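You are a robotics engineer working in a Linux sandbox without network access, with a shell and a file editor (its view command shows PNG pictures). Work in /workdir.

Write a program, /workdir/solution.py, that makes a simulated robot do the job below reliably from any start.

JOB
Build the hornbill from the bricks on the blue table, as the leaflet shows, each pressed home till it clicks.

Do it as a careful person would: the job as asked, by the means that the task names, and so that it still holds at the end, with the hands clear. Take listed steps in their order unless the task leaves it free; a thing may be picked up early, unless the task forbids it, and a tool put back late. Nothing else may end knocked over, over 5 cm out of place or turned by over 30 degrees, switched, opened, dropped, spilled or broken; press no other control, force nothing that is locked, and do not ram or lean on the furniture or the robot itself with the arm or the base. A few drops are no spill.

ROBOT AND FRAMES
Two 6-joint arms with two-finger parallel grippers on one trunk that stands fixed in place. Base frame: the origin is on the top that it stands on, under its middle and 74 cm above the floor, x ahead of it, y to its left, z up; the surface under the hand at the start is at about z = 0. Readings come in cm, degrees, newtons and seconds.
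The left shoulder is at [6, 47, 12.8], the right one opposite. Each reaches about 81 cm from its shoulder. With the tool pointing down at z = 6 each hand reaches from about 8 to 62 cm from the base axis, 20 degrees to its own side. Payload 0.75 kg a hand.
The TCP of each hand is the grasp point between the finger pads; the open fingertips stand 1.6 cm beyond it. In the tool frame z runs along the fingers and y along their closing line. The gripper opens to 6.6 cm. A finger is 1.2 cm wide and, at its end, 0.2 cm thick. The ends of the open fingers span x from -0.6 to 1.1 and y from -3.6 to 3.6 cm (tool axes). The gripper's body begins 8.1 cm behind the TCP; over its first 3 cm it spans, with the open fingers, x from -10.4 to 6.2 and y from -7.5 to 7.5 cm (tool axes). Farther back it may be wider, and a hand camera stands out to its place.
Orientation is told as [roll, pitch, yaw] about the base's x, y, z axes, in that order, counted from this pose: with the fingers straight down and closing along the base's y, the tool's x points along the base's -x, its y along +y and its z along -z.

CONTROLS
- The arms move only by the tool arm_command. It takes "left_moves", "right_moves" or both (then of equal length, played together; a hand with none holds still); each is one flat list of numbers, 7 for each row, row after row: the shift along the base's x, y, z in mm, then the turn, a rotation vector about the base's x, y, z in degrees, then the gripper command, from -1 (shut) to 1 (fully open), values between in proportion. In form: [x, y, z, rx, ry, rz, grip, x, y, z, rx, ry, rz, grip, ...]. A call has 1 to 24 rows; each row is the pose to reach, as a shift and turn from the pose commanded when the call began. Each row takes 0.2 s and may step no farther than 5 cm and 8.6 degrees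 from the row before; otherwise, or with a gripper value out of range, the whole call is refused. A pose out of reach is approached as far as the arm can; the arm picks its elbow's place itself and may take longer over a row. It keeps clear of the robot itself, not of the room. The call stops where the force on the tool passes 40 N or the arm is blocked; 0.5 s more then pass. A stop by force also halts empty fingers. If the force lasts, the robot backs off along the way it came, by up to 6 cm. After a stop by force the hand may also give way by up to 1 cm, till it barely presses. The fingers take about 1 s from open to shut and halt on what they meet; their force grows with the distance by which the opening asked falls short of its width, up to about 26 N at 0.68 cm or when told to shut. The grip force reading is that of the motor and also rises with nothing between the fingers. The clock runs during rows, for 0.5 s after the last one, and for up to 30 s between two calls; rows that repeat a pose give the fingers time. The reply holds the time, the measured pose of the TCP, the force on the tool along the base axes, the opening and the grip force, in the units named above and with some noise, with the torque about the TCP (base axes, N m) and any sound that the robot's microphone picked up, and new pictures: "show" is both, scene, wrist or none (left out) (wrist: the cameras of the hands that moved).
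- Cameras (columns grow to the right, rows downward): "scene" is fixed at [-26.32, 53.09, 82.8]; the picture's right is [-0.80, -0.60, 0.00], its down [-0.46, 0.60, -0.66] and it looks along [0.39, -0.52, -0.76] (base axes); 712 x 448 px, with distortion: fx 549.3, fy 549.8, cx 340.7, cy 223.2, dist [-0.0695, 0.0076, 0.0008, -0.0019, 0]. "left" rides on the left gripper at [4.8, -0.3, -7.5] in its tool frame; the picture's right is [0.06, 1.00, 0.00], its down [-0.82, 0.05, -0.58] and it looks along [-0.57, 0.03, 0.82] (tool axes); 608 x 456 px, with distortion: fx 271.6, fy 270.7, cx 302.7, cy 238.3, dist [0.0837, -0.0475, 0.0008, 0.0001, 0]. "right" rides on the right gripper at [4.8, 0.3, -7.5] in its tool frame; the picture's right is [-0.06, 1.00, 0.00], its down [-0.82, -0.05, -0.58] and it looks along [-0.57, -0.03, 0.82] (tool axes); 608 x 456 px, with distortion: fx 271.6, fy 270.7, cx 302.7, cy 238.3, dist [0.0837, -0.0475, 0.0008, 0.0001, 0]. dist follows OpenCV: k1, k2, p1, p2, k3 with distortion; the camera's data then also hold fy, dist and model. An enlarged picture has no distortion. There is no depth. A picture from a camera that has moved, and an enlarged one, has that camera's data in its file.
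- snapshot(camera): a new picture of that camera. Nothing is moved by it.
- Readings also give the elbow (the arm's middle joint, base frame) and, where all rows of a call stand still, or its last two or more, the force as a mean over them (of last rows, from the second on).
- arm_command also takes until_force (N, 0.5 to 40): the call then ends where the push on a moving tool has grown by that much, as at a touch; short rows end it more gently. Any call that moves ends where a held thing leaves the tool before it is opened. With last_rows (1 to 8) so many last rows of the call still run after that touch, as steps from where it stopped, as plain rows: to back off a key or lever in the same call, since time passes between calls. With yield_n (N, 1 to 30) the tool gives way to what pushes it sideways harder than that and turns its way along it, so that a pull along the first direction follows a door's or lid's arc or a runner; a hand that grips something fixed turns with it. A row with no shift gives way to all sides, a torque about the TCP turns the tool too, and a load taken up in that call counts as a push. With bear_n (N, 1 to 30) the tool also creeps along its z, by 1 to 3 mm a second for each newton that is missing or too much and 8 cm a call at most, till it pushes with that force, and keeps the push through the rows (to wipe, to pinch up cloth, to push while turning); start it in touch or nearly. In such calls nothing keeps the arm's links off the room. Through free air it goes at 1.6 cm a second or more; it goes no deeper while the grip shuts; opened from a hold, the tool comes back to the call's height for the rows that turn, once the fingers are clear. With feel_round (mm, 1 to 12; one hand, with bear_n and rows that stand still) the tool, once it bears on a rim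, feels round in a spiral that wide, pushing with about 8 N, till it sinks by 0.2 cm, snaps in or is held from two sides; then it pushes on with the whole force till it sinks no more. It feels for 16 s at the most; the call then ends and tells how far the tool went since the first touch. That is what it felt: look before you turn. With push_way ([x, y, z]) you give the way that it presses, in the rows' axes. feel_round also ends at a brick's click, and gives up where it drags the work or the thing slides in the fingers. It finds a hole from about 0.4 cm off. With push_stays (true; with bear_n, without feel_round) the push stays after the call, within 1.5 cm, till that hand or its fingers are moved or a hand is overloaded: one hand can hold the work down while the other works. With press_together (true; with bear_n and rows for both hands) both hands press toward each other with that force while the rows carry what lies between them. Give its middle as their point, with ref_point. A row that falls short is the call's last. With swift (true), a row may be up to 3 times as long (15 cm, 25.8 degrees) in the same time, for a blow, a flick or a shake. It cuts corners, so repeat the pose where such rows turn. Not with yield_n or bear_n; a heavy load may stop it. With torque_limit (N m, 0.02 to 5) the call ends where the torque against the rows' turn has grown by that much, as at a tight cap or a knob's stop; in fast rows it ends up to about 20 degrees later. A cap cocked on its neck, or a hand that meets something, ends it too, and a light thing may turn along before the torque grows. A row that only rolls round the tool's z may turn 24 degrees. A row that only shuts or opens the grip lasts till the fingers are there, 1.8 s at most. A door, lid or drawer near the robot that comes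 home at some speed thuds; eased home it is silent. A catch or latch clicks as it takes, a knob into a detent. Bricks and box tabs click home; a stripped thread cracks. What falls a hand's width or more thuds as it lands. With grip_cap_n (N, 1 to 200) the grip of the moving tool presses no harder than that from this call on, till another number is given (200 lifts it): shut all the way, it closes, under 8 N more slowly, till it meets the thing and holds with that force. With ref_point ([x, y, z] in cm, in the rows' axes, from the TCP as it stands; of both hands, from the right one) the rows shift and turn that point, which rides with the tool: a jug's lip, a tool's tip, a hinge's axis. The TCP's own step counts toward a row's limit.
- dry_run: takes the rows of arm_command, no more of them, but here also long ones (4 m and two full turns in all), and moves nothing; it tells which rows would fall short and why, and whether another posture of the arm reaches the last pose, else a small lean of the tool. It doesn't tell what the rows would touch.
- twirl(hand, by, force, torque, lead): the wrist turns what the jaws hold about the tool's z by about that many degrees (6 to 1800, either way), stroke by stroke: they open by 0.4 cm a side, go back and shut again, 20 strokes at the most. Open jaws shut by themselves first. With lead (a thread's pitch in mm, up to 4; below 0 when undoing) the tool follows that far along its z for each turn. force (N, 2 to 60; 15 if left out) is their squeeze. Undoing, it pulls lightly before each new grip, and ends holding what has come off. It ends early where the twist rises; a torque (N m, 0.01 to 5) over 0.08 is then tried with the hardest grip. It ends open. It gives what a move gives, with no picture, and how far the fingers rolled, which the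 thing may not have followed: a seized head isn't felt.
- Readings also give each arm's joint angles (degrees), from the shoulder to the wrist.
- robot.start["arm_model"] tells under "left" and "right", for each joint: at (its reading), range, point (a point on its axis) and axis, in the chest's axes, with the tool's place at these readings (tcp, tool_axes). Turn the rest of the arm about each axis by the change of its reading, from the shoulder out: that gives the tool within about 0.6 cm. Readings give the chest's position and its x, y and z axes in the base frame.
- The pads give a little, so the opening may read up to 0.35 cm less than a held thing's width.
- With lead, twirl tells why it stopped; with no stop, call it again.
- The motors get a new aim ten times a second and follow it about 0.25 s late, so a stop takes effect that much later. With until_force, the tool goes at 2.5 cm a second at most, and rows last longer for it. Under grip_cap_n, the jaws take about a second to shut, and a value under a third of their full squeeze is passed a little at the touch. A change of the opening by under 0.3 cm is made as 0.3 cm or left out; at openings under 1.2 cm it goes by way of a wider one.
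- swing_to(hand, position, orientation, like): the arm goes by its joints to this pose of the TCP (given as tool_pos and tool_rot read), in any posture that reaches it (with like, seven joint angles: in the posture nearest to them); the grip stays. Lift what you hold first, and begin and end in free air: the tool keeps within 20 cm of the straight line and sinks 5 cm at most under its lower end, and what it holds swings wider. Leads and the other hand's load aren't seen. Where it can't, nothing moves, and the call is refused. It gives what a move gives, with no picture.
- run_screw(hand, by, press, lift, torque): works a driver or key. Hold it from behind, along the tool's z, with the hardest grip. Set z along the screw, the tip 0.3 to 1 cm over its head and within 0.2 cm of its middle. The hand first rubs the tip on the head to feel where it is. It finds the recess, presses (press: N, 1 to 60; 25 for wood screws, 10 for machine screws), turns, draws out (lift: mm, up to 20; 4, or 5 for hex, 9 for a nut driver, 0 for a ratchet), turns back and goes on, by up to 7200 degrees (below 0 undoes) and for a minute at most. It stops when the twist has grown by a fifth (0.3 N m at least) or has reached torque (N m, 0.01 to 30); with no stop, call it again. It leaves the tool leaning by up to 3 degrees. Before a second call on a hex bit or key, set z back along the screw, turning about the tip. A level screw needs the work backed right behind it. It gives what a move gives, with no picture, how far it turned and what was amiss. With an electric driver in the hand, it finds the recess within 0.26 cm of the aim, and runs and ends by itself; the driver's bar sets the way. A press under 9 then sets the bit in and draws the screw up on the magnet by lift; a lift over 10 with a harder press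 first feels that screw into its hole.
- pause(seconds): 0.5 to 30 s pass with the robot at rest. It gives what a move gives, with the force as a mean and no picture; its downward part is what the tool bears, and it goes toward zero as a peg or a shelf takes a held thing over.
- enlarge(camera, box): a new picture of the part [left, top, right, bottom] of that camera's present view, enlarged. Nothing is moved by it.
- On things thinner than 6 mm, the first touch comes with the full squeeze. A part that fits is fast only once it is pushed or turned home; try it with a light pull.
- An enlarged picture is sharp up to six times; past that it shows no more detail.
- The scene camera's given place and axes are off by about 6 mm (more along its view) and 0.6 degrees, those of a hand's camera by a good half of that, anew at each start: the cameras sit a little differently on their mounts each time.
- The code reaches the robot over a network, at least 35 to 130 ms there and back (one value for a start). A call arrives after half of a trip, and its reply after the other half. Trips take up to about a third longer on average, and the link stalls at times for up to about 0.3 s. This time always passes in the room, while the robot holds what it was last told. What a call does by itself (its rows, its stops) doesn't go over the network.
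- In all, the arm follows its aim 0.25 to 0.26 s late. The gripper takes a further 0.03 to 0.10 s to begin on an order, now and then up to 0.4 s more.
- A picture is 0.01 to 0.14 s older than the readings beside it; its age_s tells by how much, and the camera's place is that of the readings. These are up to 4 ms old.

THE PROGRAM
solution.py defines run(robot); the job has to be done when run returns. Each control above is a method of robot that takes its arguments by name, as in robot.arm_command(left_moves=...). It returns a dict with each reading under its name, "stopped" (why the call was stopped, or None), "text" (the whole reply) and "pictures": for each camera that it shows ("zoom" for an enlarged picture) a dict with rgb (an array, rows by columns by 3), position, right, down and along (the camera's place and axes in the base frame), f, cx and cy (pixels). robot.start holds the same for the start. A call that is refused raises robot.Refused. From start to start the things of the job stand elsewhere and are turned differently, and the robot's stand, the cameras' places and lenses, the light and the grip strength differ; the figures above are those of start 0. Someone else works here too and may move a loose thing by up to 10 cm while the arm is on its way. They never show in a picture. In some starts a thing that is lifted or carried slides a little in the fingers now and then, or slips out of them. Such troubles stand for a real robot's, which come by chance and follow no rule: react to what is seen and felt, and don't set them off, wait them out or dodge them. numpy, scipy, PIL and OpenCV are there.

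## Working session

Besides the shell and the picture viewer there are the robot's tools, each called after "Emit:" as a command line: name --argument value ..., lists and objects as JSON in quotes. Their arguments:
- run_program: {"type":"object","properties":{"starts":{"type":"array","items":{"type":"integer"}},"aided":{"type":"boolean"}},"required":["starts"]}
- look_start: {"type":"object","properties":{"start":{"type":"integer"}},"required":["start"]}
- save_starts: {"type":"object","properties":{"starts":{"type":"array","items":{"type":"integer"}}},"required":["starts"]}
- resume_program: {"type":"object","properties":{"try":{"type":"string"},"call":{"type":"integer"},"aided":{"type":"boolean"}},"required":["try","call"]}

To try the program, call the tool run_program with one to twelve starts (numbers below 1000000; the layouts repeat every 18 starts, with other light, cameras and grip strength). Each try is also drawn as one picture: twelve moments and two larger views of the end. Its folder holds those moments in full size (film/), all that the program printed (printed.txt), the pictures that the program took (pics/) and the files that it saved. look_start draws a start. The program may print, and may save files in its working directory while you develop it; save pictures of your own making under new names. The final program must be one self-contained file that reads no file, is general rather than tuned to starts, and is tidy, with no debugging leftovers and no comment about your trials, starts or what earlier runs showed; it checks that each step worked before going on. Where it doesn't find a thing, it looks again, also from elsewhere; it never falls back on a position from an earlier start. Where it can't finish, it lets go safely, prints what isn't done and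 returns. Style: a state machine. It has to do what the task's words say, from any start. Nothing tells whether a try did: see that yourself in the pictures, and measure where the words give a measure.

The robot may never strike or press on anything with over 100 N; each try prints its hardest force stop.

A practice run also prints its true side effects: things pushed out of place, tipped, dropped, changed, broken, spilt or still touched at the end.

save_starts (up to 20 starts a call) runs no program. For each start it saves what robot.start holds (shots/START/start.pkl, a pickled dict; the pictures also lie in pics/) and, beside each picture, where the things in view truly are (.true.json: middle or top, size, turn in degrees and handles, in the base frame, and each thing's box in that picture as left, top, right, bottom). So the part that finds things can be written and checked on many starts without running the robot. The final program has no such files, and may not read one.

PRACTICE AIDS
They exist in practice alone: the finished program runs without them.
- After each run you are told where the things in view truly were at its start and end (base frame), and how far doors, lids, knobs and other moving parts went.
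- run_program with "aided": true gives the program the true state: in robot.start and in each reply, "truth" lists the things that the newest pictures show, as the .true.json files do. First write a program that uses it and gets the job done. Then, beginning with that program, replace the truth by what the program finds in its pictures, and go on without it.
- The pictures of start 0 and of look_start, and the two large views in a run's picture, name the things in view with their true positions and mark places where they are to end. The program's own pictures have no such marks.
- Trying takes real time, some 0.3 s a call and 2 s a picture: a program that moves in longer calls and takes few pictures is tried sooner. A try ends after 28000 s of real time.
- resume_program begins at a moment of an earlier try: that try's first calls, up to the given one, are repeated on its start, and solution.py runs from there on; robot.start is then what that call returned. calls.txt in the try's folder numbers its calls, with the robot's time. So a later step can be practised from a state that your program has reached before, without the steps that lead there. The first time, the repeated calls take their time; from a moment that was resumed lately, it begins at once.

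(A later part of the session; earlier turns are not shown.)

```bash
cd /workdir && ls && cat build.sh && wc -l src/*.py && python dev/sum.py 38 129 | tail -80
```

```text
build.sh
dev
pics
runs
shots
solution.py
src
src_v19
src_v22
src_v23
src_v24
src_v30
src_v34
start0
v
#!/bin/bash
# ./build.sh [final | fake SEED K0]
cd /workdir
if [ "$1" = final ]; then cat src/*.py | grep -v '# dev$' > solution.py; else cat src/*.py dev/head.py > solution.py; fi
if [ "$1" = fake ]; then echo "SEED,K0=$2,$3" >> solution.py; cat dev/fake.py >> solution.py; fi
python -c "import ast;ast.parse(open('solution.py').read())"; wc -l solution.py
   146 src/a_geom.py
   154 src/b_fit.py
   219 src/c_arm.py
   377 src/d_find.py
   303 src/e_plan.py
   748 src/f_job.py
  1947 total
[0] step 6: view_brick <bla2x2s/L 5.34> gr PUT@32 app gr fit... pr. fit... pr ! pop@74. H0.90/-0.81 NOCLICK TAMP@78 H0.89/-0.73 NOCLICK TAMP@90 H0.89/-0.77 NOCLICK TAMP@102 H0.91/-0.92 NOCLICK
[114] step 7:
```

```bash
cd /workdir; ls runs | tail -20
```

```text
036_start129
036_start130
036_start131
036_start132
036_start133
036_start134
036_start135
036_start136
036_start137
037_start129
037_start132
037_start134
037_start136
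037_start137
037_start138
037_start139
037_start140
037_start141
037_start142
038_start129
```

```bash
cd /workdir && cat runs/038_start129/log.txt | cut -c1-220 | tail -120; ls runs/038_start129; cat runs/038_start129/calls.txt | tail -120 | cut -c1-200
```

```text
   0 state choose left 5
  18 state view_brick left 5
  21 seen left black 2x2 slope [0.00 0.00 0.00] 0.79 [4.25 34.09 -0.16] 53.75 0.45
  21 learn black 2x2 slope [-0.08 -1.70 -0.78] lean [1.41 1.22 0.00] -0.06
  21 state choose left 5
  23 plan black 2x2 slope left 5.34 [-98.67 13.11 0.75 -27.58 22.58 -16.56]   
  23 state grasp left 5
  27   sight 0.83 [-0.03 0.23 -0.32 1.53 -0.68 0.72]
  27 learn black 2x2 slope [-0.07 0.12 0.72] lean [1.05 -0.41 0.00] 0.32
  27   off [0.08 0.21 -3.67]
  29   sight 0.83 [0.10 -0.00 0.12 -0.07 0.75 0.36]
  29 learn black 2x2 slope [0.11 -0.00 0.36] lean [1.78 -0.23 0.00] 0.20
  29   off [-0.09 0.02 0.06]
  30   gap 3.08
  32   hold 0.87 [0.02 -0.01 -0.00 0.71 0.10 0.49] [-0.10 0.00 0.60]
  32 state deliver left 5
  32 state put_down left 5
  32 spot cost 0.17
  36   hold 0.84 [-0.01 0.00 0.03 0.33 0.31 -0.12] [-0.10 0.01 0.63]
  38   down 0.55 [3.00 1.70 16.70]
  41 state choose left 5
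  42 plan black 2x2 slope left 0.50 [-79.64 27.99 0.75 -119.94 0.00 0.00]   
  42 state approach left 5
  46 seen left black 2x2 slope [0.00 0.00 0.00] 0.94 [10.58 19.63 0.29] 159.36 0.97
  46 learn black 2x2 slope [-0.26 0.26 -1.05] lean [2.40 0.51 0.00] -0.10
  46 state choose left 5
  47 plan black 2x2 slope left 0.00 [-80.07 27.68 0.75 -120.56 0.00 0.00]   
  47 state grasp left 5
  50   sight 0.91 [0.04 -0.01 0.01 0.12 -0.52 0.33]
  50 learn black 2x2 slope [0.00 -0.01 0.33] lean [1.87 0.48 0.00] -0.11
  50   off [-0.13 -0.11 -3.15]
  52   sight 0.92 [-0.00 0.03 0.03 -0.11 0.21 0.09]
  52 learn black 2x2 slope [0.00 0.03 0.09] lean [2.10 0.55 0.00] -0.14
  52   off [0.00 -0.07 -0.01]
  53   gap 3.04
  55   hold 0.95 [-0.04 0.01 0.02 0.03 -0.11 0.16] [-0.10 -0.01 0.61]
  55 state deliver left 5
  55 state fit_on left 5
  58   hold 0.92 [-0.01 0.01 0.02 -0.18 0.11 -0.09] [-0.11 -0.01 0.62]
  58   sight 0.81 [-0.12 -0.18 0.16 -0.34 0.14 -0.05]
  58   MISS [5.25 2.86 29.70] [0.11 1.47 -0.06] F [-0.90 -0.80 2.20] lag [2.82 -1.86 -8.43]
  58 learn green base plate [0.00 0.04 -0.00] lean [2.17 0.80 0.00] -0.24
  60   hold 0.87 [-0.00 -0.00 0.00 0.01 0.02 0.01] [-0.11 -0.01 0.63]
  60   sight 0.86 [-0.00 0.03 -0.01 0.04 -0.07 0.15]
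  60   MISS [5.40 -1.40 7.37] [-0.27 0.21 0.59] F [-0.20 -2.70 1.20] lag [-0.45 1.62 -1.73]
  62   hold 0.89 [-0.00 -0.01 -0.00 0.12 -0.07 0.05] [-0.11 -0.01 0.62]
  62   sight 0.80 [0.04 -0.01 -0.00 -0.13 0.11 -0.13]
  62   MISS [0.35 0.06 4.46] [-0.20 -0.29 -0.34] F [-0.90 0.70 5.00] lag [-0.16 -0.62 2.43]
  62 state press left 5
  63   push 10 [1.10 -2.30 9.70] 0.36 
  64   push 15 [1.10 -0.60 12.00] 0.36 
  66   hold 0.87 [-0.00 0.00 0.00 -0.03 0.01 0.00] [-0.11 -0.01 0.63]
  66   sight 0.80 [-0.09 0.27 -0.01 0.16 -0.15 -0.32]
  66   MISS [1.74 0.05 3.99] [-0.85 -0.59 -0.61] F [-0.30 0.50 4.20] lag [-2.12 1.72 0.21]
  66 state fit_on left 5
  67   hold 0.91 [0.00 -0.00 -0.00 0.01 0.05 0.04] [-0.11 -0.01 0.62]
  67   sight 0.84 [-0.02 0.02 0.01 -0.08 0.16 -0.16]
  67   MISS [1.77 0.33 3.92] [-0.83 -0.37 -0.49] F [-0.30 0.50 4.20] lag [-2.12 1.72 0.21]
  69   hold 0.90 [0.00 0.00 -0.00 -0.02 0.01 -0.01] [-0.11 -0.01 0.62]
  69   sight 0.79 [0.05 0.02 0.01 -0.00 -0.02 0.07]
  69   MISS [0.22 3.24 5.23] [0.89 -0.16 0.14] F [-0.70 -0.50 0.90] lag [1.72 -2.77 3.32]
  71   hold 0.90 [-0.01 -0.00 -0.00 0.11 -0.27 0.03] [-0.11 -0.01 0.62]
  71   sight 0.84 [0.11 0.05 -0.01 -0.02 0.01 0.16]
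  71   MISS [0.58 -0.00 3.15] [-0.24 -0.12 -0.14] F [-0.30 -1.40 3.40] lag [0.27 -0.21 1.04]
  71 state press left 5
  72   push 10 [2.00 -2.40 11.40] 0.22 
  73   push 15 [1.20 -3.30 11.00] 0.01 
  74    >> ['heard: pop']
  75   hold 0.75 [0.02 -0.01 -0.02 0.18 0.13 0.07] [-0.10 -0.00 0.60]
  75   sight 0.90 [-0.13 0.17 -0.02 -0.08 0.07 -0.09]
  75   MISS [0.29 -0.13 0.23] [-0.84 0.01 -0.31] F [-0.10 2.50 2.60] lag [-1.18 1.86 -0.30]
  75 state release left 5
  77 state inspect left 5
  78   sight 0.81 [0.03 0.03 0.05 0.18 -0.17 -0.08]
  78   HOME 0.90 [0.31 0.13 -0.81] [-0.27 0.41 -0.21] False
  78 state tamp left 5
  83    >> ['heard: click']
  83   push 30 [-0.50 0.90 24.90] -0.06 
  84   push 35 [0.20 2.40 30.90] -0.06 
  85   push 38 [-0.60 1.40 33.30] -0.06 
  86    >> ['stopped in row 5 (left hand): the force on the tool passed its limit at 42 N (the readings are from after the stop); the commanded pose is now the measured one']
  89 state inspect left 5
  90   sight 0.84 [0.17 0.17 -0.01 -0.07 0.04 -0.24]
  90   HOME 0.89 [0.16 0.06 -0.73] [0.14 0.09 -0.13] False
  90 state tamp left 5
  95   push 30 [0.60 0.10 26.90] -0.02 
  96   push 35 [0.10 0.30 32.00] -0.02 
  97   push 38 [0.00 2.30 32.40] -0.02 
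  98    >> ['stopped in row 4 (left hand): the force on the tool passed its limit at 42 N (the readings are from after the stop); the commanded pose is now the measured one']
 101 state inspect left 5
 102   sight 0.85 [0.11 0.08 -0.01 -0.06 0.01 -0.85]
 102   HOME 0.89 [0.18 0.10 -0.77] [0.17 0.13 -0.11] False
 102 state tamp left 5
 107   push 30 [0.60 -0.30 25.40] -0.01 
 108   push 35 [0.60 -1.00 33.60] -0.01 
 109   push 38 [0.50 0.10 33.80] -0.01 
 110    >> ['stopped in row 6 (left hand): the force on the tool passed its limit at 44 N (the readings are from after the stop); the commanded pose is now the measured one']
 113 state inspect left 5
 114   sight 0.85 [0.35 -0.11 -0.01 0.06 0.04 0.00]
 114   HOME 0.91 [0.23 0.15 -0.92] [0.27 0.05 -0.20] False
 114 state choose left 6
calls.pkl
calls.txt
film
film.png
log.txt
pics
printed.txt
solution.py
330 405.3 s arm_command
331 406.9 s arm_command
332 406.9 s enlarge
333 407.3 s dry_run
334 407.4 s dry_run
335 407.4 s dry_run
336 407.5 s dry_run
337 407.5 s dry_run
338 407.6 s dry_run
339 407.6 s dry_run
340 407.7 s dry_run
341 407.7 s dry_run
342 407.7 s dry_run
343 407.8 s dry_run
344 407.8 s dry_run
345 407.9 s dry_run
346 407.9 s dry_run
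347 407.9 s dry_run
348 408.0 s dry_run
349 408.0 s dry_run
350 408.1 s dry_run
351 408.2 s dry_run
352 412.9 s arm_command
353 413.0 s enlarge
354 413.6 s dry_run
355 413.7 s dry_run
356 413.7 s dry_run
357 418.7 s arm_command
358 421.4 s arm_command
359 421.5 s enlarge
360 423.4 s arm_command
361 423.4 s enlarge
362 424.9 s arm_command
363 426.2 s arm_command
364 426.3 s enlarge
365 426.5 s dry_run
366 431.3 s arm_command
367 433.6 s arm_command
368 433.7 s enlarge
369 434.9 s arm_command
370 436.3 s arm_command
371 437.2 s arm_command
372 438.4 s arm_command
373 440.0 s arm_command
374 440.4 s dry_run
375 440.4 s dry_run
376 445.2 s arm_command
377 448.4 s arm_command
378 448.4 s enlarge
379 449.0 s dry_run
380 449.1 s dry_run
381 450.2 s arm_command
382 450.3 s enlarge
383 451.9 s arm_command
384 452.0 s enlarge
385 453.5 s arm_command
386 454.8 s arm_command
387 454.9 s enlarge
388 455.0 s dry_run
389 458.8 s arm_command
390 458.9 s enlarge
391 461.8 s arm_command
392 461.8 s enlarge
393 465.4 s arm_command
394 465.4 s enlarge
395 467.6 s arm_command
396 468.7 s arm_command
397 470.4 s arm_command
398 470.4 s enlarge
399 470.9 s enlarge
400 474.4 s arm_command
401 474.5 s enlarge
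402 478.0 s arm_command
403 478.1 s enlarge
404 480.2 s arm_command
405 481.4 s arm_command
406 482.9 s arm_command
407 482.9 s enlarge
408 484.5 s arm_command
409 485.9 s arm_command
410 485.9 s enlarge
411 487.1 s arm_command
412 488.6 s arm_command
413 490.0 s arm_command
414 492.9 s arm_command
415 496.7 s arm_command
416 497.9 s arm_command
417 498.8 s arm_command
418 500.2 s arm_command
419 501.1 s arm_command
420 502.3 s arm_command
421 503.8 s arm_command
422 503.9 s enlarge
423 505.1 s arm_command
424 506.6 s arm_command
425 508.0 s arm_command
426 510.9 s arm_command
427 514.7 s arm_command
428 515.9 s arm_command
429 516.8 s arm_command
430 518.1 s arm_command
431 519.1 s arm_command
432 520.2 s arm_command
433 521.8 s arm_command
434 522.0 s enlarge
435 523.2 s arm_command
436 524.8 s arm_command
437 526.1 s arm_command
438 529.1 s arm_command
439 532.8 s arm_command
440 534.0 s arm_command
441 534.9 s arm_command
442 536.5 s arm_command
443 537.5 s arm_command
444 538.6 s arm_command
445 540.2 s arm_command
446 540.2 s enlarge
447 540.8 s dry_run
448 545.5 s arm_command
449 549.1 s arm_command
```

```bash
cd /workdir && cat src/f_job.py
```

```text
# ----------------------------------------------------------------------------
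# The job, as a state machine: each state is a method that returns the next one
# ----------------------------------------------------------------------------

COLOURS = ("brown", "white", "black", "yellow", "red")
STATIONS = [(45, 22, 0), (70, 38, 0), (25, 38, 0), (95, 30, 160), (0, 22, 0), (45, 30, 160), (48, 46, 0), (0, 38, 0)]
STUD_TOP = 0.40           # a brick's height over its seat when it stands on the studs
SEATED = 0.13             # the most that it may seem to have when it is home
PUSHES, TAMPS = (10, 15, 20, 25, 29, 32, 35, 38), (30, 35, 38, 50)              # newtons, one after the other
SURE = 0.7                # the support in a picture from which a fit is beyond doubt
LIGHT_PUSH = 6.0          # keeps a brick down while the fingers open
MOST_STATES, MOST_ROUNDS, MOST_TAMPS = 160, 3, 3          # for each step
MOST_STROKES = 16         # before the brick is put down and taken anew


def pair_up(blobs, things, limit=6.0):
    """Which blob shows which known thing: the nearest pairs first, each used once."""
    pairs = sorted(((thing.distance_to(blob.point), i, j) for i, blob in enumerate(blobs)
                    for j, thing in enumerate(things) if thing.kind.colour == blob.colour))
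    found = {}
    for distance, i, j in pairs:
        if distance < limit and things[j] not in found and blobs[i] not in found.values():
            found[things[j]] = blobs[i]
    return found


def nearest_twin(kind, place, like):
    return min((place @ twin for twin in kind.twins()), key=lambda twin: norm(turn_vector(inverse(like) @ twin)))


class Builder:
    def __init__(self, robot):
        self.robot = robot
        self.arms = [Arm(robot, side) for side in ("left", "right")]
        self.eyes = {arm: Camera(robot, arm.side, arm) for arm in self.arms}
        self.scene = Camera(robot, "scene")
        self.table = Table(self.arms)
        self.arm = self.arms[0]            # the arm at work; the other one is parked
        self.brick, self.grip = None, None     # the brick in question, and where to grip it
        self.hold = None                   # that brick's pose in the grip's frame while it is held
        self.miss = None                   # its pose in the frame of its seat
        self.facing = None                 # the grip's pose with that brick on its seat
        self.mirages = []                  # things that a close look didn't bear out
        self.surveyed, self.trouble = False, None
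        self.begin_step()

    def begin_step(self):
        self.states, self.rounds, self.strokes, self.tamps = 0, 0, 0, 0
        self.turns = 0                     # how often one arm has taken the model over from the other
        self.stations = []                 # places still to look from
        self.is_seat_free = True           # after a drop, that has to be looked at
        self.taboo = []                    # spots not to use again
        self.stud_top = STUD_TOP           # as it seems in the pictures of this seat
        self.table.refused = []
        for arm in self.arms:
            arm.clicks = 0

    def run(self):
        state = self.prepare
        while state is not None:
            note("state", state.__name__, self.arm.side, self.table.built)  # dev
            self.states += 1
            try:
                state = state()
            except (Halted, self.robot.Refused) as halt:
                note("HALT", halt)  # dev
                state = self.recover
            if self.hold is not None and self.arm.gap < 1.5:
                state = self.dropped
            if self.states > MOST_STATES:
                state, self.trouble = None, f"the {self.step.kind.name} took too many tries"
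        self.leave()

    @property
    def step(self):
        return STEPS[min(self.table.built, len(STEPS) - 1)]

    # -- Moving ---------------------------------------------------------------

    def travel(self, goal, opening=None):
        load = () if self.hold is None else carry(self.hold, self.brick.kind.hull[::3])
        self.arm.go(goal, self.table.way(self.arm, goal, load), opening=opening)

    @staticmethod
    def station(arm, inward, distance, wrist=0, height=28):
        return arm.pose_of((-np.sign(arm.shoulder[1]) * inward, distance, height, wrist, 0, 0))

    def park(self):
        spot = self.station(self.arm, -40, 21)
        if norm(spot[:3, 3] - self.arm.pose[:3, 3]) > 3:
            self.travel(spot)

    def work_with(self, arm):
        if arm is not self.arm:
            self.park()
            self.arm = arm

    def lower(self, grip):
        """Bring the held brick down till the table bears it, let go of it and draw back."""
        arm, brick, camera = self.arm, self.brick, self.eyes[self.arm]
        self.travel(raised(grip, max(2.5, CARRY_HEIGHT - grip[2, 3])))
        self.measure_hold(camera.look(camera.WORK_BOX))
        grip = raised(grip, setting_down(brick.kind, self.hold)[1][2, 3] - grip[2, 3])
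        arm.go(raised(grip, 1.2), stride=1.2)
        arm.believe()
        for depth in (0.3, 0.8, 1.3, 1.8) if brick.kind.upright is brick.kind else (-0.1,):
            arm.follow(arm.path([arm.stance(arm.aim), arm.stance(raised(grip, -depth))], 0.4))
            note("  down", arm.pose[2, 3] - arm.aim[2, 3], arm.force)  # dev
            if arm.pose[2, 3] - arm.aim[2, 3] > 0.3:
                arm.ease()
                break
        self.table.bricks.append(standing(brick.kind, arm.pose @ self.hold))
        opening, self.hold = opening_for(brick.kind, inverse(self.hold)), None
        arm.set_fingers(opening)
        arm.go(raised(backed(arm.pose, 3.5), 1.5), stride=1.2)

    def push_home(self, height, pushes, is_done):
        """Push straight down on a brick that stands so high over its seat, harder and harder till that is done."""
        arm, force = self.arm, 0.0
        home = raised(arm.pose, -height)
        for most in pushes:
            arm.push(home, force, most)
            force, height = most, arm.pose[2, 3] - home[2, 3]
            note("  push", most, arm.force, height, "click" * self.has_clicked())  # dev
            if is_done(force, height):
                break
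        arm.push(raised(home, max(height, 0)), force, min(force, LIGHT_PUSH))

    def draw_nearer(self):
        """Slide the model in by the brick that is still held, if the steps to come are hard to reach."""
        model = self.table.model
        tops = np.array([model.place @ step.seat @ pose(FINGERS_DOWN, (step.kind.grip, 0, GRIP_HEIGHT + HOVER))
                         for step in STEPS[self.table.built:]])
        nearest = max(self.arms, key=lambda arm: arm.spare_reach(tops))
        lack, before = SPARE_REACH + 2.0 - nearest.spare_reach(tops), self.arm.pose
        if lack > 0.7:
            note("  NEARER", lack)  # dev
            shift = min(lack, 3.5) * unit((nearest.shoulder - model.place[:3, 3]) * (1, 1, 0))
            self.arm.go(pose(pos=shift) @ before, stride=0.4)
            model.place = pose(pos=(*step_between(before, self.arm.pose)[:2], 0)) @ model.place

    def has_clicked(self):
        return sum(arm.clicks for arm in self.arms) > 0

    # -- Looking --------------------------------------------------------------

    def look(self, camera, box=None, for_model=False):
        """A new picture without the held brick and, unless it is wanted, without the model."""
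        view = camera.look(box)
        if self.hold is not None and camera.arm is self.arm:
            view.valid &= ~outline_mask(view, [self.brick.kind.hull], camera.mount @ self.hold)
        if not for_model:
            self.mask_model(view)
        return view

    def mask_model(self, view):
        model = self.table.model
        if model and model.kind.steps:
            hulls = [step.hull + 0.5 * unit(step.hull - step.hull.mean(0)) for step in model.kind.steps]
            view.valid &= ~outline_mask(view, hulls, inverse(view.pose) @ model.place)

    def screens(self, view):
        """The model's bricks, as they stand before a camera."""
        model = self.table.model
        return [(solid, inverse(view.pose) @ model.place @ seat) for solid, seat in model.kind.parts[1:]]

    def examine(self, camera, blob, view=None):
        """The kind and place of what a blob shows, from an enlarged picture; None if it is no part."""
        is_model, model = blob.colour == "green", self.table.model
        if view is None or not blob.whole:
            view = self.look(camera, camera.box_round(blob.point, 11.0 if is_model else 5.5), is_model)
            blobs = [other for other in find_blobs(view, [blob.colour]) if norm(other.point - blob.point) < 4]
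            if not blobs:
                return None
            blob = min(blobs, key=lambda other: norm(other.point - blob.point))
        kinds = [MODELS[self.table.built]] if is_model else [kind for kind in BRICKS if kind.colour == blob.colour]
        found = identify(view, blob, kinds, [(model.kind, inverse(view.pose) @ model.place)] if is_model and model else ())
        if self.surveyed and not is_model:
            tipped = [tipped for kind in kinds for tipped in kind.tipped()]
            on_plate = model and model.distance_to(blob.point) < 10
            for others, lean in [(tipped, 0), (kinds, 22), (tipped, 22)][:3 if on_plate else 1]:
                other = identify(view, blob, others, lean=lean) if found[0] < 0.74 else found
                found = other if other[0] > max(found[0] + 0.03, 0.66) else found
        score, kind, place = found
        note("seen", camera.name, kind.name, turn_vector(kind.rest), score, (view.pose @ place)[:3, 3], yaw_of(view.pose @ place), angle_between((view.pose @ place)[:3, 2], UP))  # dev
        place = view.pose @ place
        return (kind, place) if score > 0.45 and (camera is self.scene or abs(place[2, 3]) < 3) else None

    def take_stock(self, camera):
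        """Add to what is known all that this camera shows."""
        table, view = self.table, self.look(camera, for_model=True)
        for colours in (["green"] * (table.model is None), COLOURS):
            if colours is COLOURS:
                self.mask_model(view)
            blobs = find_blobs(view, colours)
            known = pair_up(blobs, table.bricks).values()
            for blob in blobs:
                if blob in known or pair_up([blob], self.mirages, 2.0) or (blob.colour == "green" and table.model):
                    continue
                found = self.examine(camera, blob)
                if found:
                    eye, middle = view.pose[:3, 3], carry(found[1], found[0].middle)
                    spot = eye + (middle - eye) * (eye[2] - found[0].middle[2]) / (eye[2] - middle[2])
                    thing = Thing(found[0], flat_pose(*spot[:2], yaw_of(found[1])), camera if camera.arm is None else None)
                    if blob.colour == "green":
                        table.model = thing
                    else:
                        table.bricks.append(thing)

    def locate(self, thing):
        """Find a thing with the hand's camera, where it is thought to be or near by, and measure it."""
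        camera, is_model = self.eyes[self.arm], thing is self.table.model
        close = camera.box_round(thing.place[:3, 3], thing.kind.radius + 3.5)
        for box in (close, None):
            view = self.look(camera, box, is_model)
            blobs = find_blobs(view, [thing.kind.colour])
            pairs = pair_up(blobs, [thing] if is_model else self.table.bricks)
            strange = [blob for blob in blobs if blob not in pairs.values()]
            for blob in [pairs[thing]] if thing in pairs else strange:
                found = self.examine(camera, blob, view if box else None)
                if found:
                    self.learn(thing, *found)
                    return True
        place = self.sight(thing, self.look(camera, close, is_model), 2.5, least=SURE)       # its blob may have run into another
        if place is not None:
            self.learn(thing, thing.kind, place)
        return place is not None

    def learn(self, thing, kind, place):
        """Take over a close look's result; it also tells how far off the arm and the scene camera are."""
        arm, table = self.arm, self.table
        in_grip = inverse(arm.pose) @ nearest_twin(kind, place, thing.place)
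        if kind.upright is kind:
            arm.level_by(place)
        place = arm.pose @ in_grip
        shift = step_between(thing.place, place)
        note("learn", kind.name, shift[[0, 1, 5]], "lean", arm.lean_error, arm.rise_error)  # dev
        if thing.seen_by is self.scene and norm(shift[:2]) < 3.5 and abs(shift[5]) < 8:
            move = pose(pos=(*shift[:2], 0))
            self.scene.first.pose = move @ self.scene.first.pose
            table.leaflet = None if table.leaflet is None else move @ table.leaflet
            for other in table.bricks + [table.model]:
                if other and other.seen_by is self.scene:
                    other.place = move @ other.place
        thing.kind, thing.place, thing.seen_by = kind, place, arm
        if thing is not table.model:
            table.bricks = [other for other in table.bricks if other is thing
                            or other.kind.colour != kind.colour or other.distance_to(place[:3, 3]) > 2.5]

    def sight(self, thing, view, width, screens=(), least=0.5):
        """A thing's place by a close picture, if it is still within width of where it was."""
        support, place = track(view, thing.kind.parts, inverse(view.pose) @ thing.place, width, screens=screens)
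        shift = step_between(thing.place, view.pose @ place)
        note("  sight", support, shift)  # dev
        if support < SURE:                 # rows of studs look alike, so the fit may be a row out
            best, other = max((track(view, thing.kind.parts, place @ pose(pos=(x * PITCH, y * PITCH, 0)), 0.3, screens=screens)
                               for x, y in ((1, 0), (-1, 0), (0, 1), (0, -1))), key=lambda result: result[0])
            note("  row", best)  # dev
            if best > max(SURE, support + 0.08):
                return view.pose @ other
        is_near = norm(shift[:2]) < 1.2 * width and norm(shift[3:]) < 10
        return view.pose @ place if is_near and support > least + 0.05 * np.sign(norm(shift[:3]) - 0.3) else None

    def measure_hold(self, view):
        """Find the held brick between the fingers; it may have slid or turned there."""
        mount, screens, results = self.eyes[self.arm].mount, self.screens(view), []
        for pitch in (0, -15, 15, -30, 30):
            guess = mount @ pose(turn([0, pitch, 0])) @ self.hold
            support, place = track(view, self.brick.kind.parts, guess, 0.9, (0.6, 0.6, 0.6, 5, 5, 5), screens)
            change = step_between(self.hold, inverse(mount) @ place)
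            results.append((support - 0.004 * norm(change[3:]), support, inverse(mount) @ place))
< truncated lines 274-433 >
...stance(arm.pose), arm.stance(grip)
                legs = [here, *(np.r_[end[0], 30, 16, end[3:]] for end in (here, there)), arm.stance(backed(grip, LOOK_BACK)), there]
                if arm.can_take(arm.path(legs, 15, 60)):
                    note("plan", brick.kind.name, arm.side, cost, there, "WALLED" * (bricks is walled_in), "INWAY" * (bricks is in_the_way), "TIPPED" * (brick.kind.upright is not brick.kind))  # dev
                    self.brick, self.grip = brick, grip
                    hold = self.seating_hold(brick.kind, inverse(grip) @ brick.place)
                    if hold is not None and table.model.seen_by is not arm:
                        self.facing = table.model.place @ self.step.seat @ inverse(hold)
                        return self.view_model
                    return self.grasp if brick.seen_by is arm else self.approach
        doubtful = [brick for brick in wanted if brick.seen_by not in self.arms]
        if doubtful:
            self.brick = doubtful[0]
            return self.view_brick
        if table.refused:
            table.refused = []
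            return self.survey
        self.trouble = f"the {self.step.kind.name} can't be reached"
        return None

    def view_brick(self):
        """Take a close look at a brick for which there is no grip: it may lie otherwise than it seemed from afar."""
        table, brick, obstacles = self.table, self.brick, self.table.obstacles()
        spots = [pose(hand_turn(yaw), brick.place[:3, 3]) @ pose(pos=(ahead, 0, -15))
                 for yaw, ahead in product(range(0, 360, 30), (3, 9))]
        cost, arm, spot = min(((table.strain(arm, [spot], FULL_GAP, obstacles) + 0.1 * brick.distance_to(arm.shoulder), arm, spot)
                               for arm, spot in product(self.arms, spots)), key=lambda option: option[0])
        if cost < np.inf:
            self.work_with(arm)
            self.travel(spot, FULL_GAP)
            if self.locate(brick):
                return self.choose
        table.bricks.remove(brick)
        self.mirages.append(brick)
        return self.survey

    def view_model(self):
        """Look at the whole model from above, with the hand turned as it will be at the seat."""
        arm, table, model = self.arm, self.table, self.table.model
        across, spots = turn([0, 0, arm.bearing(self.facing)])[:, 1], []
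        for lean, ahead, height in product((0, 10, 20), (3, 1.5, 4.5), (16, 14, 12)):
            spot = pose(turn(-lean * across) @ self.facing[:3, :3], model.place[:3, 3]) @ pose(pos=(ahead, 0, -height))
            cost = 0.12 * lean + 0.3 * abs(ahead - 3) + 0.3 * (16 - height)
            spots.append((cost + table.strain(arm, [spot], FULL_GAP, table.obstacles()), spot))
        cost, spot = min(spots, key=lambda option: option[0])
        if cost == np.inf:
            table.refused.append((arm, self.facing))
            return self.choose
        self.travel(spot, FULL_GAP)
        self.turns += model.seen_by in self.arms
        if self.locate(model):
            return self.choose if self.is_seat_free else self.view_seat
        table.model = None
        return self.survey

    def view_seat(self):
        """See whether a brick lies loose on the seat; one that has slipped over the studs only needs a push."""
        table, brick = self.table, self.search_seat()
        self.is_seat_free = True
        if brick is None:
            return self.look_round
        table.bricks = [other for other in table.bricks if other.distance_to(brick.place[:, 3]) > 2.5]
        seat = table.model.place @ self.step.seat
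        self.miss = inverse(seat) @ nearest_twin(brick.kind, brick.place, seat)
        if not self.tamps and norm(self.miss[:2, 3]) < 0.15 and self.miss[2, 3] < 0.3 and norm(turn_vector(self.miss)) < 6:
            return self.tamp
        table.bricks.append(brick)
        return self.choose

    def approach(self):
        """Go over the brick and see where exactly it is."""
        brick = self.brick
        brick.visits += 1
        self.travel(backed(self.grip, LOOK_BACK), opening_for(brick.kind, inverse(brick.place) @ self.grip))
        if self.locate(brick):
            return self.choose
        self.table.bricks.remove(brick)
        if any(mirage.distance_to(brick.place[:, 3]) < 3 for mirage in self.taboo):
            self.mirages.append(brick)
        self.taboo.append(brick)
        return self.survey

    def grasp(self):
        """Go down round the brick by sight, shut the fingers and lift it."""
        arm, brick, camera = self.arm, self.brick, self.eyes[self.arm]
        on_brick = inverse(brick.place) @ self.grip
        self.travel(backed(self.grip, AIM_BACK), opening_for(brick.kind, on_brick))
        for attempt in range(5):
            view = camera.look(camera.WORK_BOX)
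            place = self.sight(brick, view, 1.5, self.screens(view))
            if place is None or (self.table.model.seen_by is arm and self.table.is_built_in(brick.kind, place)):
                brick.seen_by = None
                arm.go(backed(arm.pose, 3))
                return self.choose
            self.learn(brick, brick.kind, place)
            goal = brick.place @ on_brick
            off = carry(inverse(goal), arm.pose[:3, 3])
            note("  off", off)  # dev
            if attempt == 4 or np.abs(off * (1, 0.5, 1)).max() < 0.16 + 0.03 * attempt:
                break
            if attempt == 0:
                arm.go(goal, [arm.stance(backed(goal, max(-off[2], 0)))] * int(norm(off[:2]) > 0.4), stride=0.7)
            else:
                arm.believe(0.7)
                arm.stroke(goal)
        arm.set_fingers(0)
        hold = squared(brick.kind, inverse(arm.pose) @ brick.place)
        note("  gap", arm.gap)  # dev
        if abs(np.ptp(carry(hold, brick.kind.hull)[:, 1]) - 0.2 - arm.gap) > 0.5:
            arm.set_fingers(opening_for(brick.kind, on_brick))
            arm.go(backed(arm.pose, 4))
            brick.seen_by = None
            return self.choose
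        self.hold, arm.stops = hold, 0
        self.table.bricks.remove(brick)
        arm.rise(max(2.5, CARRY_HEIGHT - arm.pose[2, 3]), stride=1.5)
        self.measure_hold(camera.look(camera.WORK_BOX))
        return self.deliver

    def deliver(self):
        """Decide whether the held brick goes onto its seat, or first back onto the table."""
        hold = self.seating_hold(self.brick.kind, self.hold)
        if hold is None or self.table.model.seen_by is not self.arm:
            return self.put_down
        self.hold, self.strokes = hold, 0
        return self.fit_on

    def put_down(self):
        """Put the held brick down, upright, where it can be taken well."""
        self.taboo.append(self.brick)
        grip = self.table.resting_grip(self.arm, self.brick.kind, self.hold, self.taboo)
        if grip is None:
            self.trouble = f"there is no room to put the {self.brick.kind.name} down"
            return None
        self.taboo.append(Thing(self.brick.kind, grip))
        self.lower(grip)
        return self.choose

    def fit_on(self):
        """Bring the brick over its seat and set it onto the studs, stroke by stroke, by sight."""
        arm, model, step = self.arm, self.table.model, self.step

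        def grip_for(along, height):
            return model.place @ step.seat @ pose(pos=(along * step.beside, 0, height)) @ inverse(self.hold)

        if norm(arm.pose[:3, 3] - grip_for(0, 0)[:3, 3]) > 1.5:
            self.travel(grip_for(0.8, HOVER))
        landed, clear = False, 0.6
        while True:
            before = model.place
            seen = self.measure_miss()
            aside, height = norm(self.miss[:2, 3]), self.miss[2, 3]
            if height < self.stud_top - 0.035 and (aside < 0.15 or self.has_clicked()):
                return self.press
            if not seen or not list(holds_for(step, self.hold)):
                return self.back_off
            if landed and height < STUD_TOP + 0.06 and aside < 0.05:
                return self.press
            if self.strokes == MOST_STROKES:
                return self.back_off
            if self.strokes == 0 and height > 2:
                self.learn(model, model.kind, model.place)
            if self.strokes and height > 1.45 and arm.force[2] > 10:       # on its neighbour, or the seat is taken
                clear += 0.3
                if clear > 1.0 + 0.6 * step.beside:
                    self.is_seat_free = False
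                    return self.back_off
            elif landed and height < STUD_TOP + 0.06:
                dragged = step_between(before, model.place) * (1, 1, 0, 0, 0, 0)
                arm.believe((0.6 if aside < 0.3 else 1.0) * np.array([1, 1, 0, 1, 1, 1]), dragged * (norm(dragged) < 0.3))
            else:
                arm.believe(np.array([1, 1, height > STUD_TOP + 0.06, 1, 1, 1]))
            away = model.place[:3, :3] @ step.seat[:3, 0] * clear * step.beside
            landed, self.strokes = height < 1.45, self.strokes + 1
            if landed:
                arm.stroke(grip_for(-0.06, STUD_TOP + 0.1), away, 0.3)
            else:
                arm.stroke(grip_for(clear, STUD_TOP + 0.5), away)

    def back_off(self):
        """Lift the brick from its seat to take it anew; but if the model comes up with it, it is over the studs."""
        arm, model = self.arm, self.table.model
        stood, in_grip = model.place, inverse(arm.pose) @ model.place
        arm.rise(max(0.5, HOVER - self.miss[2, 3]), stride=1.2)
        model.place = arm.pose @ in_grip
        if self.measure_miss(SURE) and self.miss[2, 3] < STUD_TOP and model.place[2, 3] > 1:
            arm.rise(-model.place[2, 3], stride=0.6)
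            model.place = raised(model.place, -model.place[2, 3])
            return self.press
        model.place, model.seen_by = stood, None
        return self.put_down

    def press(self):
        """Press the held brick down over the studs, unless it turns out to stand on them."""
        def is_done(force, height):
            on_studs = force >= 15 and height > STUD_TOP - (0.1 if force >= 25 else 0.04)
            return height < SEATED or on_studs or norm(self.arm.force) > 35

        self.push_home(self.miss[2, 3], PUSHES, is_done)
        self.measure_miss()
        if self.has_clicked() or self.miss[2, 3] < STUD_TOP - 0.11:
            return self.release
        self.stud_top = min(self.stud_top, self.miss[2, 3])
        return self.fit_on

    def release(self):
        """Let go and draw back; if the model has come up with the brick, first set it down."""
        arm = self.arm
        if self.miss[2, 3] < SEATED:
            self.draw_nearer()
        lifted = (arm.pose @ self.hold @ inverse(self.step.seat))[2, 3]
        if lifted > 0.6:
            arm.rise(-lifted, stride=0.6)
        self.hold, self.tamps = None, 0
        arm.set_fingers(5.0)
        arm.rise(3.2, stride=1.0)
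        return self.inspect

    def inspect(self):
        """Check by ear and eye that the brick sits home."""
        table, clicked = self.table, self.has_clicked()
        seen = self.measure_seat()
        if not seen:
            self.arm.rise(3)
            seen = self.measure_seat()
        if not clicked and (not seen or norm(self.miss[:2, 3]) > 0.15):
            return self.dropped
        is_low = self.miss[2, 3] < SEATED
        if seen and self.tamps < (1 if clicked and is_low else MOST_TAMPS):
            return self.tamp
        if not clicked and not is_low:
            return self.dropped
        table.built += 1
        table.model.kind, table.model.seen_by = MODELS[table.built], self.arm if seen else None
        self.begin_step()
        return self.choose

    def tamp(self):
        """Press the brick home with the tips of the shut fingers."""
        arm, step, self.tamps = self.arm, self.step, self.tamps + 1
        top = carry(self.table.model.place @ step.seat, (step.kind.grip, 0, BRICK_H + STUD_H + max(self.miss[2, 3], 0)))
        goal = pose(turn_onto(arm.pose[:3, 2], -UP) @ arm.pose[:3, :3], top)
        arm.go(raised(goal, 2.5))
        arm.set_fingers(0)
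        arm.go(raised(goal, 1.0), stride=0.5)
        arm.believe()
        arm.stroke(goal, depth=0.6)
        try:
            self.push_home(np.clip(self.miss[2, 3], 0, 0.3), TAMPS, lambda *_: self.has_clicked())
        except Halted:
            arm.ease()
        arm.go(raised(goal, 1.7), stride=1.0)
        arm.set_fingers(5.0)
        return self.inspect

    def dropped(self):
        """The brick has left the fingers: get clear of it and look for it."""
        arm, model, self.hold = self.arm, self.table.model, None
        arm.rise(max(2.0, 15 - arm.pose[2, 3]))
        arm.set_fingers(FULL_GAP)
        if model.distance_to(arm.pose[:, 3]) > 9:
            return self.look_round
        self.facing, self.is_seat_free, model.seen_by = arm.pose, False, None
        return self.view_model

    def look_round(self):
        """Look for a lost brick from where the hand is, then from elsewhere."""
        if not self.is_all_found():
            self.take_stock(self.eyes[self.arm])
        return self.choose if self.is_all_found() else self.survey

    def recover(self):
        """After a move that ended early, get clear and decide anew."""
        arm = self.arm
        arm.set_fingers(arm.opening)
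        if self.hold is not None and self.has_clicked():
            return self.release
        if self.hold is not None and arm.stops >= 2:       # what it is caught on isn't forced again
            self.let_go()
            self.table.model.seen_by = None
            return self.dropped
        if self.hold is not None:
            return self.choose
        arm.rise(3)
        if self.brick:
            self.brick.seen_by = None
        return self.choose if self.surveyed else self.prepare

    # -- The end --------------------------------------------------------------

    def unload(self):
        if self.hold is not None and not self.has_clicked():
            grip = self.table.resting_grip(self.arm, self.brick.kind, self.hold, [])
            self.lower(self.grip if grip is None else grip)

    def let_go(self):
        if self.hold is not None:
            opening, self.hold = opening_for(self.brick.kind, inverse(self.hold)), None
            self.arm.set_fingers(opening)
            self.arm.rise(3.2, stride=1.0)

    def leave(self):
        """Put down what is held, take the hands away and tell how it stands."""
        for action in (self.unload, self.let_go, self.park):
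            try:
                action()
            except (Halted, self.robot.Refused) as halt:
                print("On the way out:", halt)
        if self.table.built == len(STEPS):
            print("The hornbill is built.")
        else:
            print(f"Not done: {self.trouble}. Still to go on:", ", ".join(step.kind.name for step in STEPS[self.table.built:]))


def run(robot):
    Builder(robot).run()
```

```bash
cd /workdir && sed -n 270,436p src/f_job.py
```

```text
            guess = mount @ pose(turn([0, pitch, 0])) @ self.hold
            support, place = track(view, self.brick.kind.parts, guess, 0.9, (0.6, 0.6, 0.6, 5, 5, 5), screens)
            change = step_between(self.hold, inverse(mount) @ place)
            results.append((support - 0.004 * norm(change[3:]), support, inverse(mount) @ place))
            if support > 0.75 or (support > 0.55 and norm(change[:3]) < 0.15 and norm(change[3:]) < 2):
                break
        _, support, hold = max(results, key=lambda result: result[0])
        note("  hold", support, step_between(self.hold, hold), inverse(hold)[:3, 3])  # dev
        if support > 0.5:
            self.hold = hold
        return support > 0.5

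    def measure_miss(self, least=0.5):
        """See in one picture both the held brick and the model, and so the brick's pose over its seat."""
        camera, model, place = self.eyes[self.arm], self.table.model, None
        view = camera.look(camera.WIDE_BOX if faces_camera(self.hold) else camera.WORK_BOX)
        if self.measure_hold(view):
            place = self.sight(model, view, 0.65, [(self.brick.kind.solid, camera.mount @ self.hold)], least)
        model.place = model.place if place is None else place
        self.miss = inverse(model.place @ self.step.seat) @ self.arm.pose @ self.hold
        note("  MISS", 10 * self.miss[:3, 3], turn_vector(self.miss), "F", self.arm.force, "lag", 10 * step_between(self.arm.aim, self.arm.pose)[:3])  # dev
        return place is not None

    def measure_seat(self):
        """See the brick, which has been let go, on the model; and so its pose over its seat."""
        camera, model, step = self.eyes[self.arm], self.table.model, self.step
        view = camera.look(camera.WORK_BOX)
        whole = self.sight(Thing(MODELS[self.table.built + 1], model.place), view, 0.65)
        if whole is None:
            return False
        whole = inverse(view.pose) @ whole
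        brick, support = fit_edges(view, step.kind.parts, whole @ step.seat, (0.1, 0.1, 0.3, 1, 1, 1), (8, 5, 3, 2),
                                   [(solid, whole @ seat) for solid, seat in model.kind.parts[1:]])
        rest = fit_edges(view, model.kind.parts, whole, (0.2, 0.2, 0.2, 1, 1, 1), (6, 3, 2), [(step.kind.solid, brick)])[0]
        if support.mean() > 0.5:
            model.place, self.miss = view.pose @ whole, inverse(rest @ step.seat) @ brick
        note("  HOME", support.mean(), 10 * self.miss[:3, 3], turn_vector(self.miss), self.has_clicked())  # dev
        return support.mean() > 0.5

    def search_seat(self):
        """The brick, if it has fallen onto the model near its seat."""
        camera, model, step = self.eyes[self.arm], self.table.model, self.step
        view, results = camera.look(camera.box_round(carry(model.place @ step.seat, step.kind.middle), 6.0)), []
        screens, seat = self.screens(view), inverse(view.pose) @ model.place @ step.seat
        for pitch, yaw in product((0, -14, 14), (0, -20, 20)):
            guess = seat @ pose(turn([0, pitch, yaw]), STUD_TOP * UP)
            support, place = track(view, step.kind.parts, guess, 1.8, (1, 1, 0.5, 8, 8, 12), screens)
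            free, whole = (len(visible_edges(view, step.kind.parts, place, each)[0]) for each in (screens, ()))
            is_loose = not self.table.is_built_in(step.kind, view.pose @ place)
            results.append((is_loose * support * min(1, 1.2 * free / max(whole, 1)), view.pose @ place))
        score, place = max(results, key=lambda result: result[0])
        note("  ON SEAT", score, 10 * (inverse(model.place @ step.seat) @ place)[:3, 3], turn_vector(inverse(model.place @ step.seat) @ place))  # dev
        return Thing(step.kind, place, self.arm) if score > SURE else None

    def find_leaflet(self, camera):
        view = camera.look()
        if camera is self.scene:           # the first picture fills in what the dark arms hide now
            first, now = (cv2.GaussianBlur(each.rgb.mean(2), (0, 0), 1.5) for each in (camera.first, view))
            view.rgb = np.where((first > 1.6 * now)[..., None], camera.first.rgb, view.rgb)
        score, place = find_leaflet(view)
        note("leaflet", score, place[:2, 3], yaw_of(place))  # dev
        if score > 2.4:
            self.table.leaflet = place

    # -- Deciding -------------------------------------------------------------

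    def is_all_found(self):
        """Whether the model and all bricks are known; after the first survey, those of the next one's colour."""
        colours = [brick.kind.colour for brick in self.table.bricks]
        needed = [step.kind.colour for step in STEPS[self.table.built:]]
        return self.table.model and all(colours.count(colour) >= needed.count(colour)
                                        for colour in (needed[:1] if self.surveyed else needed))

    def plan_round(self):
        """Lay out one more round of places to look from, unlike the last; False if there have been enough."""
        if self.rounds == MOST_ROUNDS:
            return False
        arms, shift = sorted(self.arms, key=lambda arm: arm is not self.arm), self.rounds
        self.stations = [(arm, self.station(arm, inward + 11 * shift, distance + 3 * shift, wrist - 50 * shift, 24))
                         for half in (STATIONS[:3], STATIONS[3:]) for arm in arms for inward, distance, wrist in half]
        self.rounds, self.mirages = self.rounds + 1, [] if self.rounds else self.mirages
        return True

    def candidates(self):
        """The bricks for the next step or, failing that, those that a close look may show to be."""
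        kind, bricks = self.step.kind, self.table.bricks
        return [brick for brick in bricks if brick.kind.upright is kind] or \
               [brick for brick in bricks if brick.kind.colour == kind.colour and brick.seen_by not in self.arms]

    def seating_hold(self, kind, hold):
        """The hold with which a brick can go straight onto its seat; None if it is better put down first."""
        if kind is not self.step.kind:
            return None
        strain, twin = self.table.seating(self.arm, self.step, hold)
        return twin if strain < self.table.easiest_seating(self.step)[0] + DETOUR + 0.5 else None

    # -- The states -----------------------------------------------------------

    def prepare(self):
        """Draw both arms back, set up their cameras and find the leaflet."""
        for arm in self.arms:
            bearing, distance, height, wrist = arm.stance(arm.pose)[:4]
            arm.go(self.station(arm, -40, 21), [np.array([bearing, min(distance, 38), max(height, 24), wrist, 0, 0]),
                                                np.array([bearing, 24, 28, 0, 0, 0])], opening=FULL_GAP)
        for arm in self.arms:
            self.arm = arm
            for inward in (0, 30):
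                if self.eyes[arm].calibrate():
                    break
                arm.go(self.station(arm, inward, 24))
            self.park()
        self.find_leaflet(self.scene)
        return self.survey

    def survey(self):
        """Look for what is missing: with the scene camera, then with the hands from place to place."""
        self.park()
        self.take_stock(self.scene)
        while not self.is_all_found() and (self.stations or self.plan_round()):
            arm, spot = self.stations.pop(0)
            if self.table.strain(arm, [spot], FULL_GAP, self.table.obstacles()) < 1:
                self.work_with(arm)
                self.travel(spot, FULL_GAP)
                for camera in (self.scene, self.eyes[arm]):
                    if self.table.leaflet is None:
                        self.find_leaflet(camera)
                    self.take_stock(camera)
            self.surveyed |= not self.stations
        self.surveyed = True
        if self.table.model and self.candidates():
            return self.choose
        self.trouble = f"the {self.step.kind.name if self.table.model else 'base plate'} wasn't found"
        return None

    def choose(self):
        """Decide which brick to take next, with which arm, and how."""
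        table = self.table
        if table.built == len(STEPS):
            return None
        if self.hold is not None:
            return self.deliver
        wanted = self.candidates()
        if not wanted or not table.model:
            table.bricks = [brick for brick in table.bricks if brick.kind.colour != self.step.kind.colour]
            return self.survey

        def least_cost(brick, built):
            return min([cost for cost, _, _ in table.pickings(brick, built=built)] + [99])

        def change_cost(brick, arm):       # it grows, so that the arms don't take turns for ever
            looks = 2 ** brick.visits * (arm is not brick.seen_by) + (2 ** self.turns - 1) * (arm is not table.model.seen_by)
            return 0.3 * (arm is not self.arm) + 0.5 * looks

        on_model = [brick for brick in wanted if brick.distance_to(table.model.place[:, 3]) < 7]
        near = [brick for brick in table.bricks if brick not in wanted and brick.distance_to(table.model.place[:, 3]) < 17]
        walled_in = [brick for brick in near if least_cost(brick, table.built + 1) > max(3, least_cost(brick, table.built) + 2)]
        in_the_way = [brick for brick in table.bricks if brick not in wanted
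                      and min(brick.distance_to(other.place[:, 3]) for other in wanted) < 7]
        for bricks in (on_model, walled_in, wanted, in_the_way):
            options = [(cost + change_cost(brick, arm), brick, arm, grip) for brick in bricks
                       for cost, arm, grip in table.pickings(brick, self.step if brick.kind is self.step.kind else None)]
            for cost, brick, arm, grip in sorted(options, key=lambda option: option[0])[:60]:
                self.work_with(arm)
                here, there = arm.stance(arm.pose), arm.stance(grip)
                legs = [here, *(np.r_[end[0], 30, 16, end[3:]] for end in (here, there)), arm.stance(backed(grip, LOOK_BACK)), there]
                if arm.can_take(arm.path(legs, 15, 60)):
                    note("plan", brick.kind.name, arm.side, cost, there, "WALLED" * (bricks is walled_in), "INWAY" * (bricks is in_the_way), "TIPPED" * (brick.kind.upright is not brick.kind))  # dev
```

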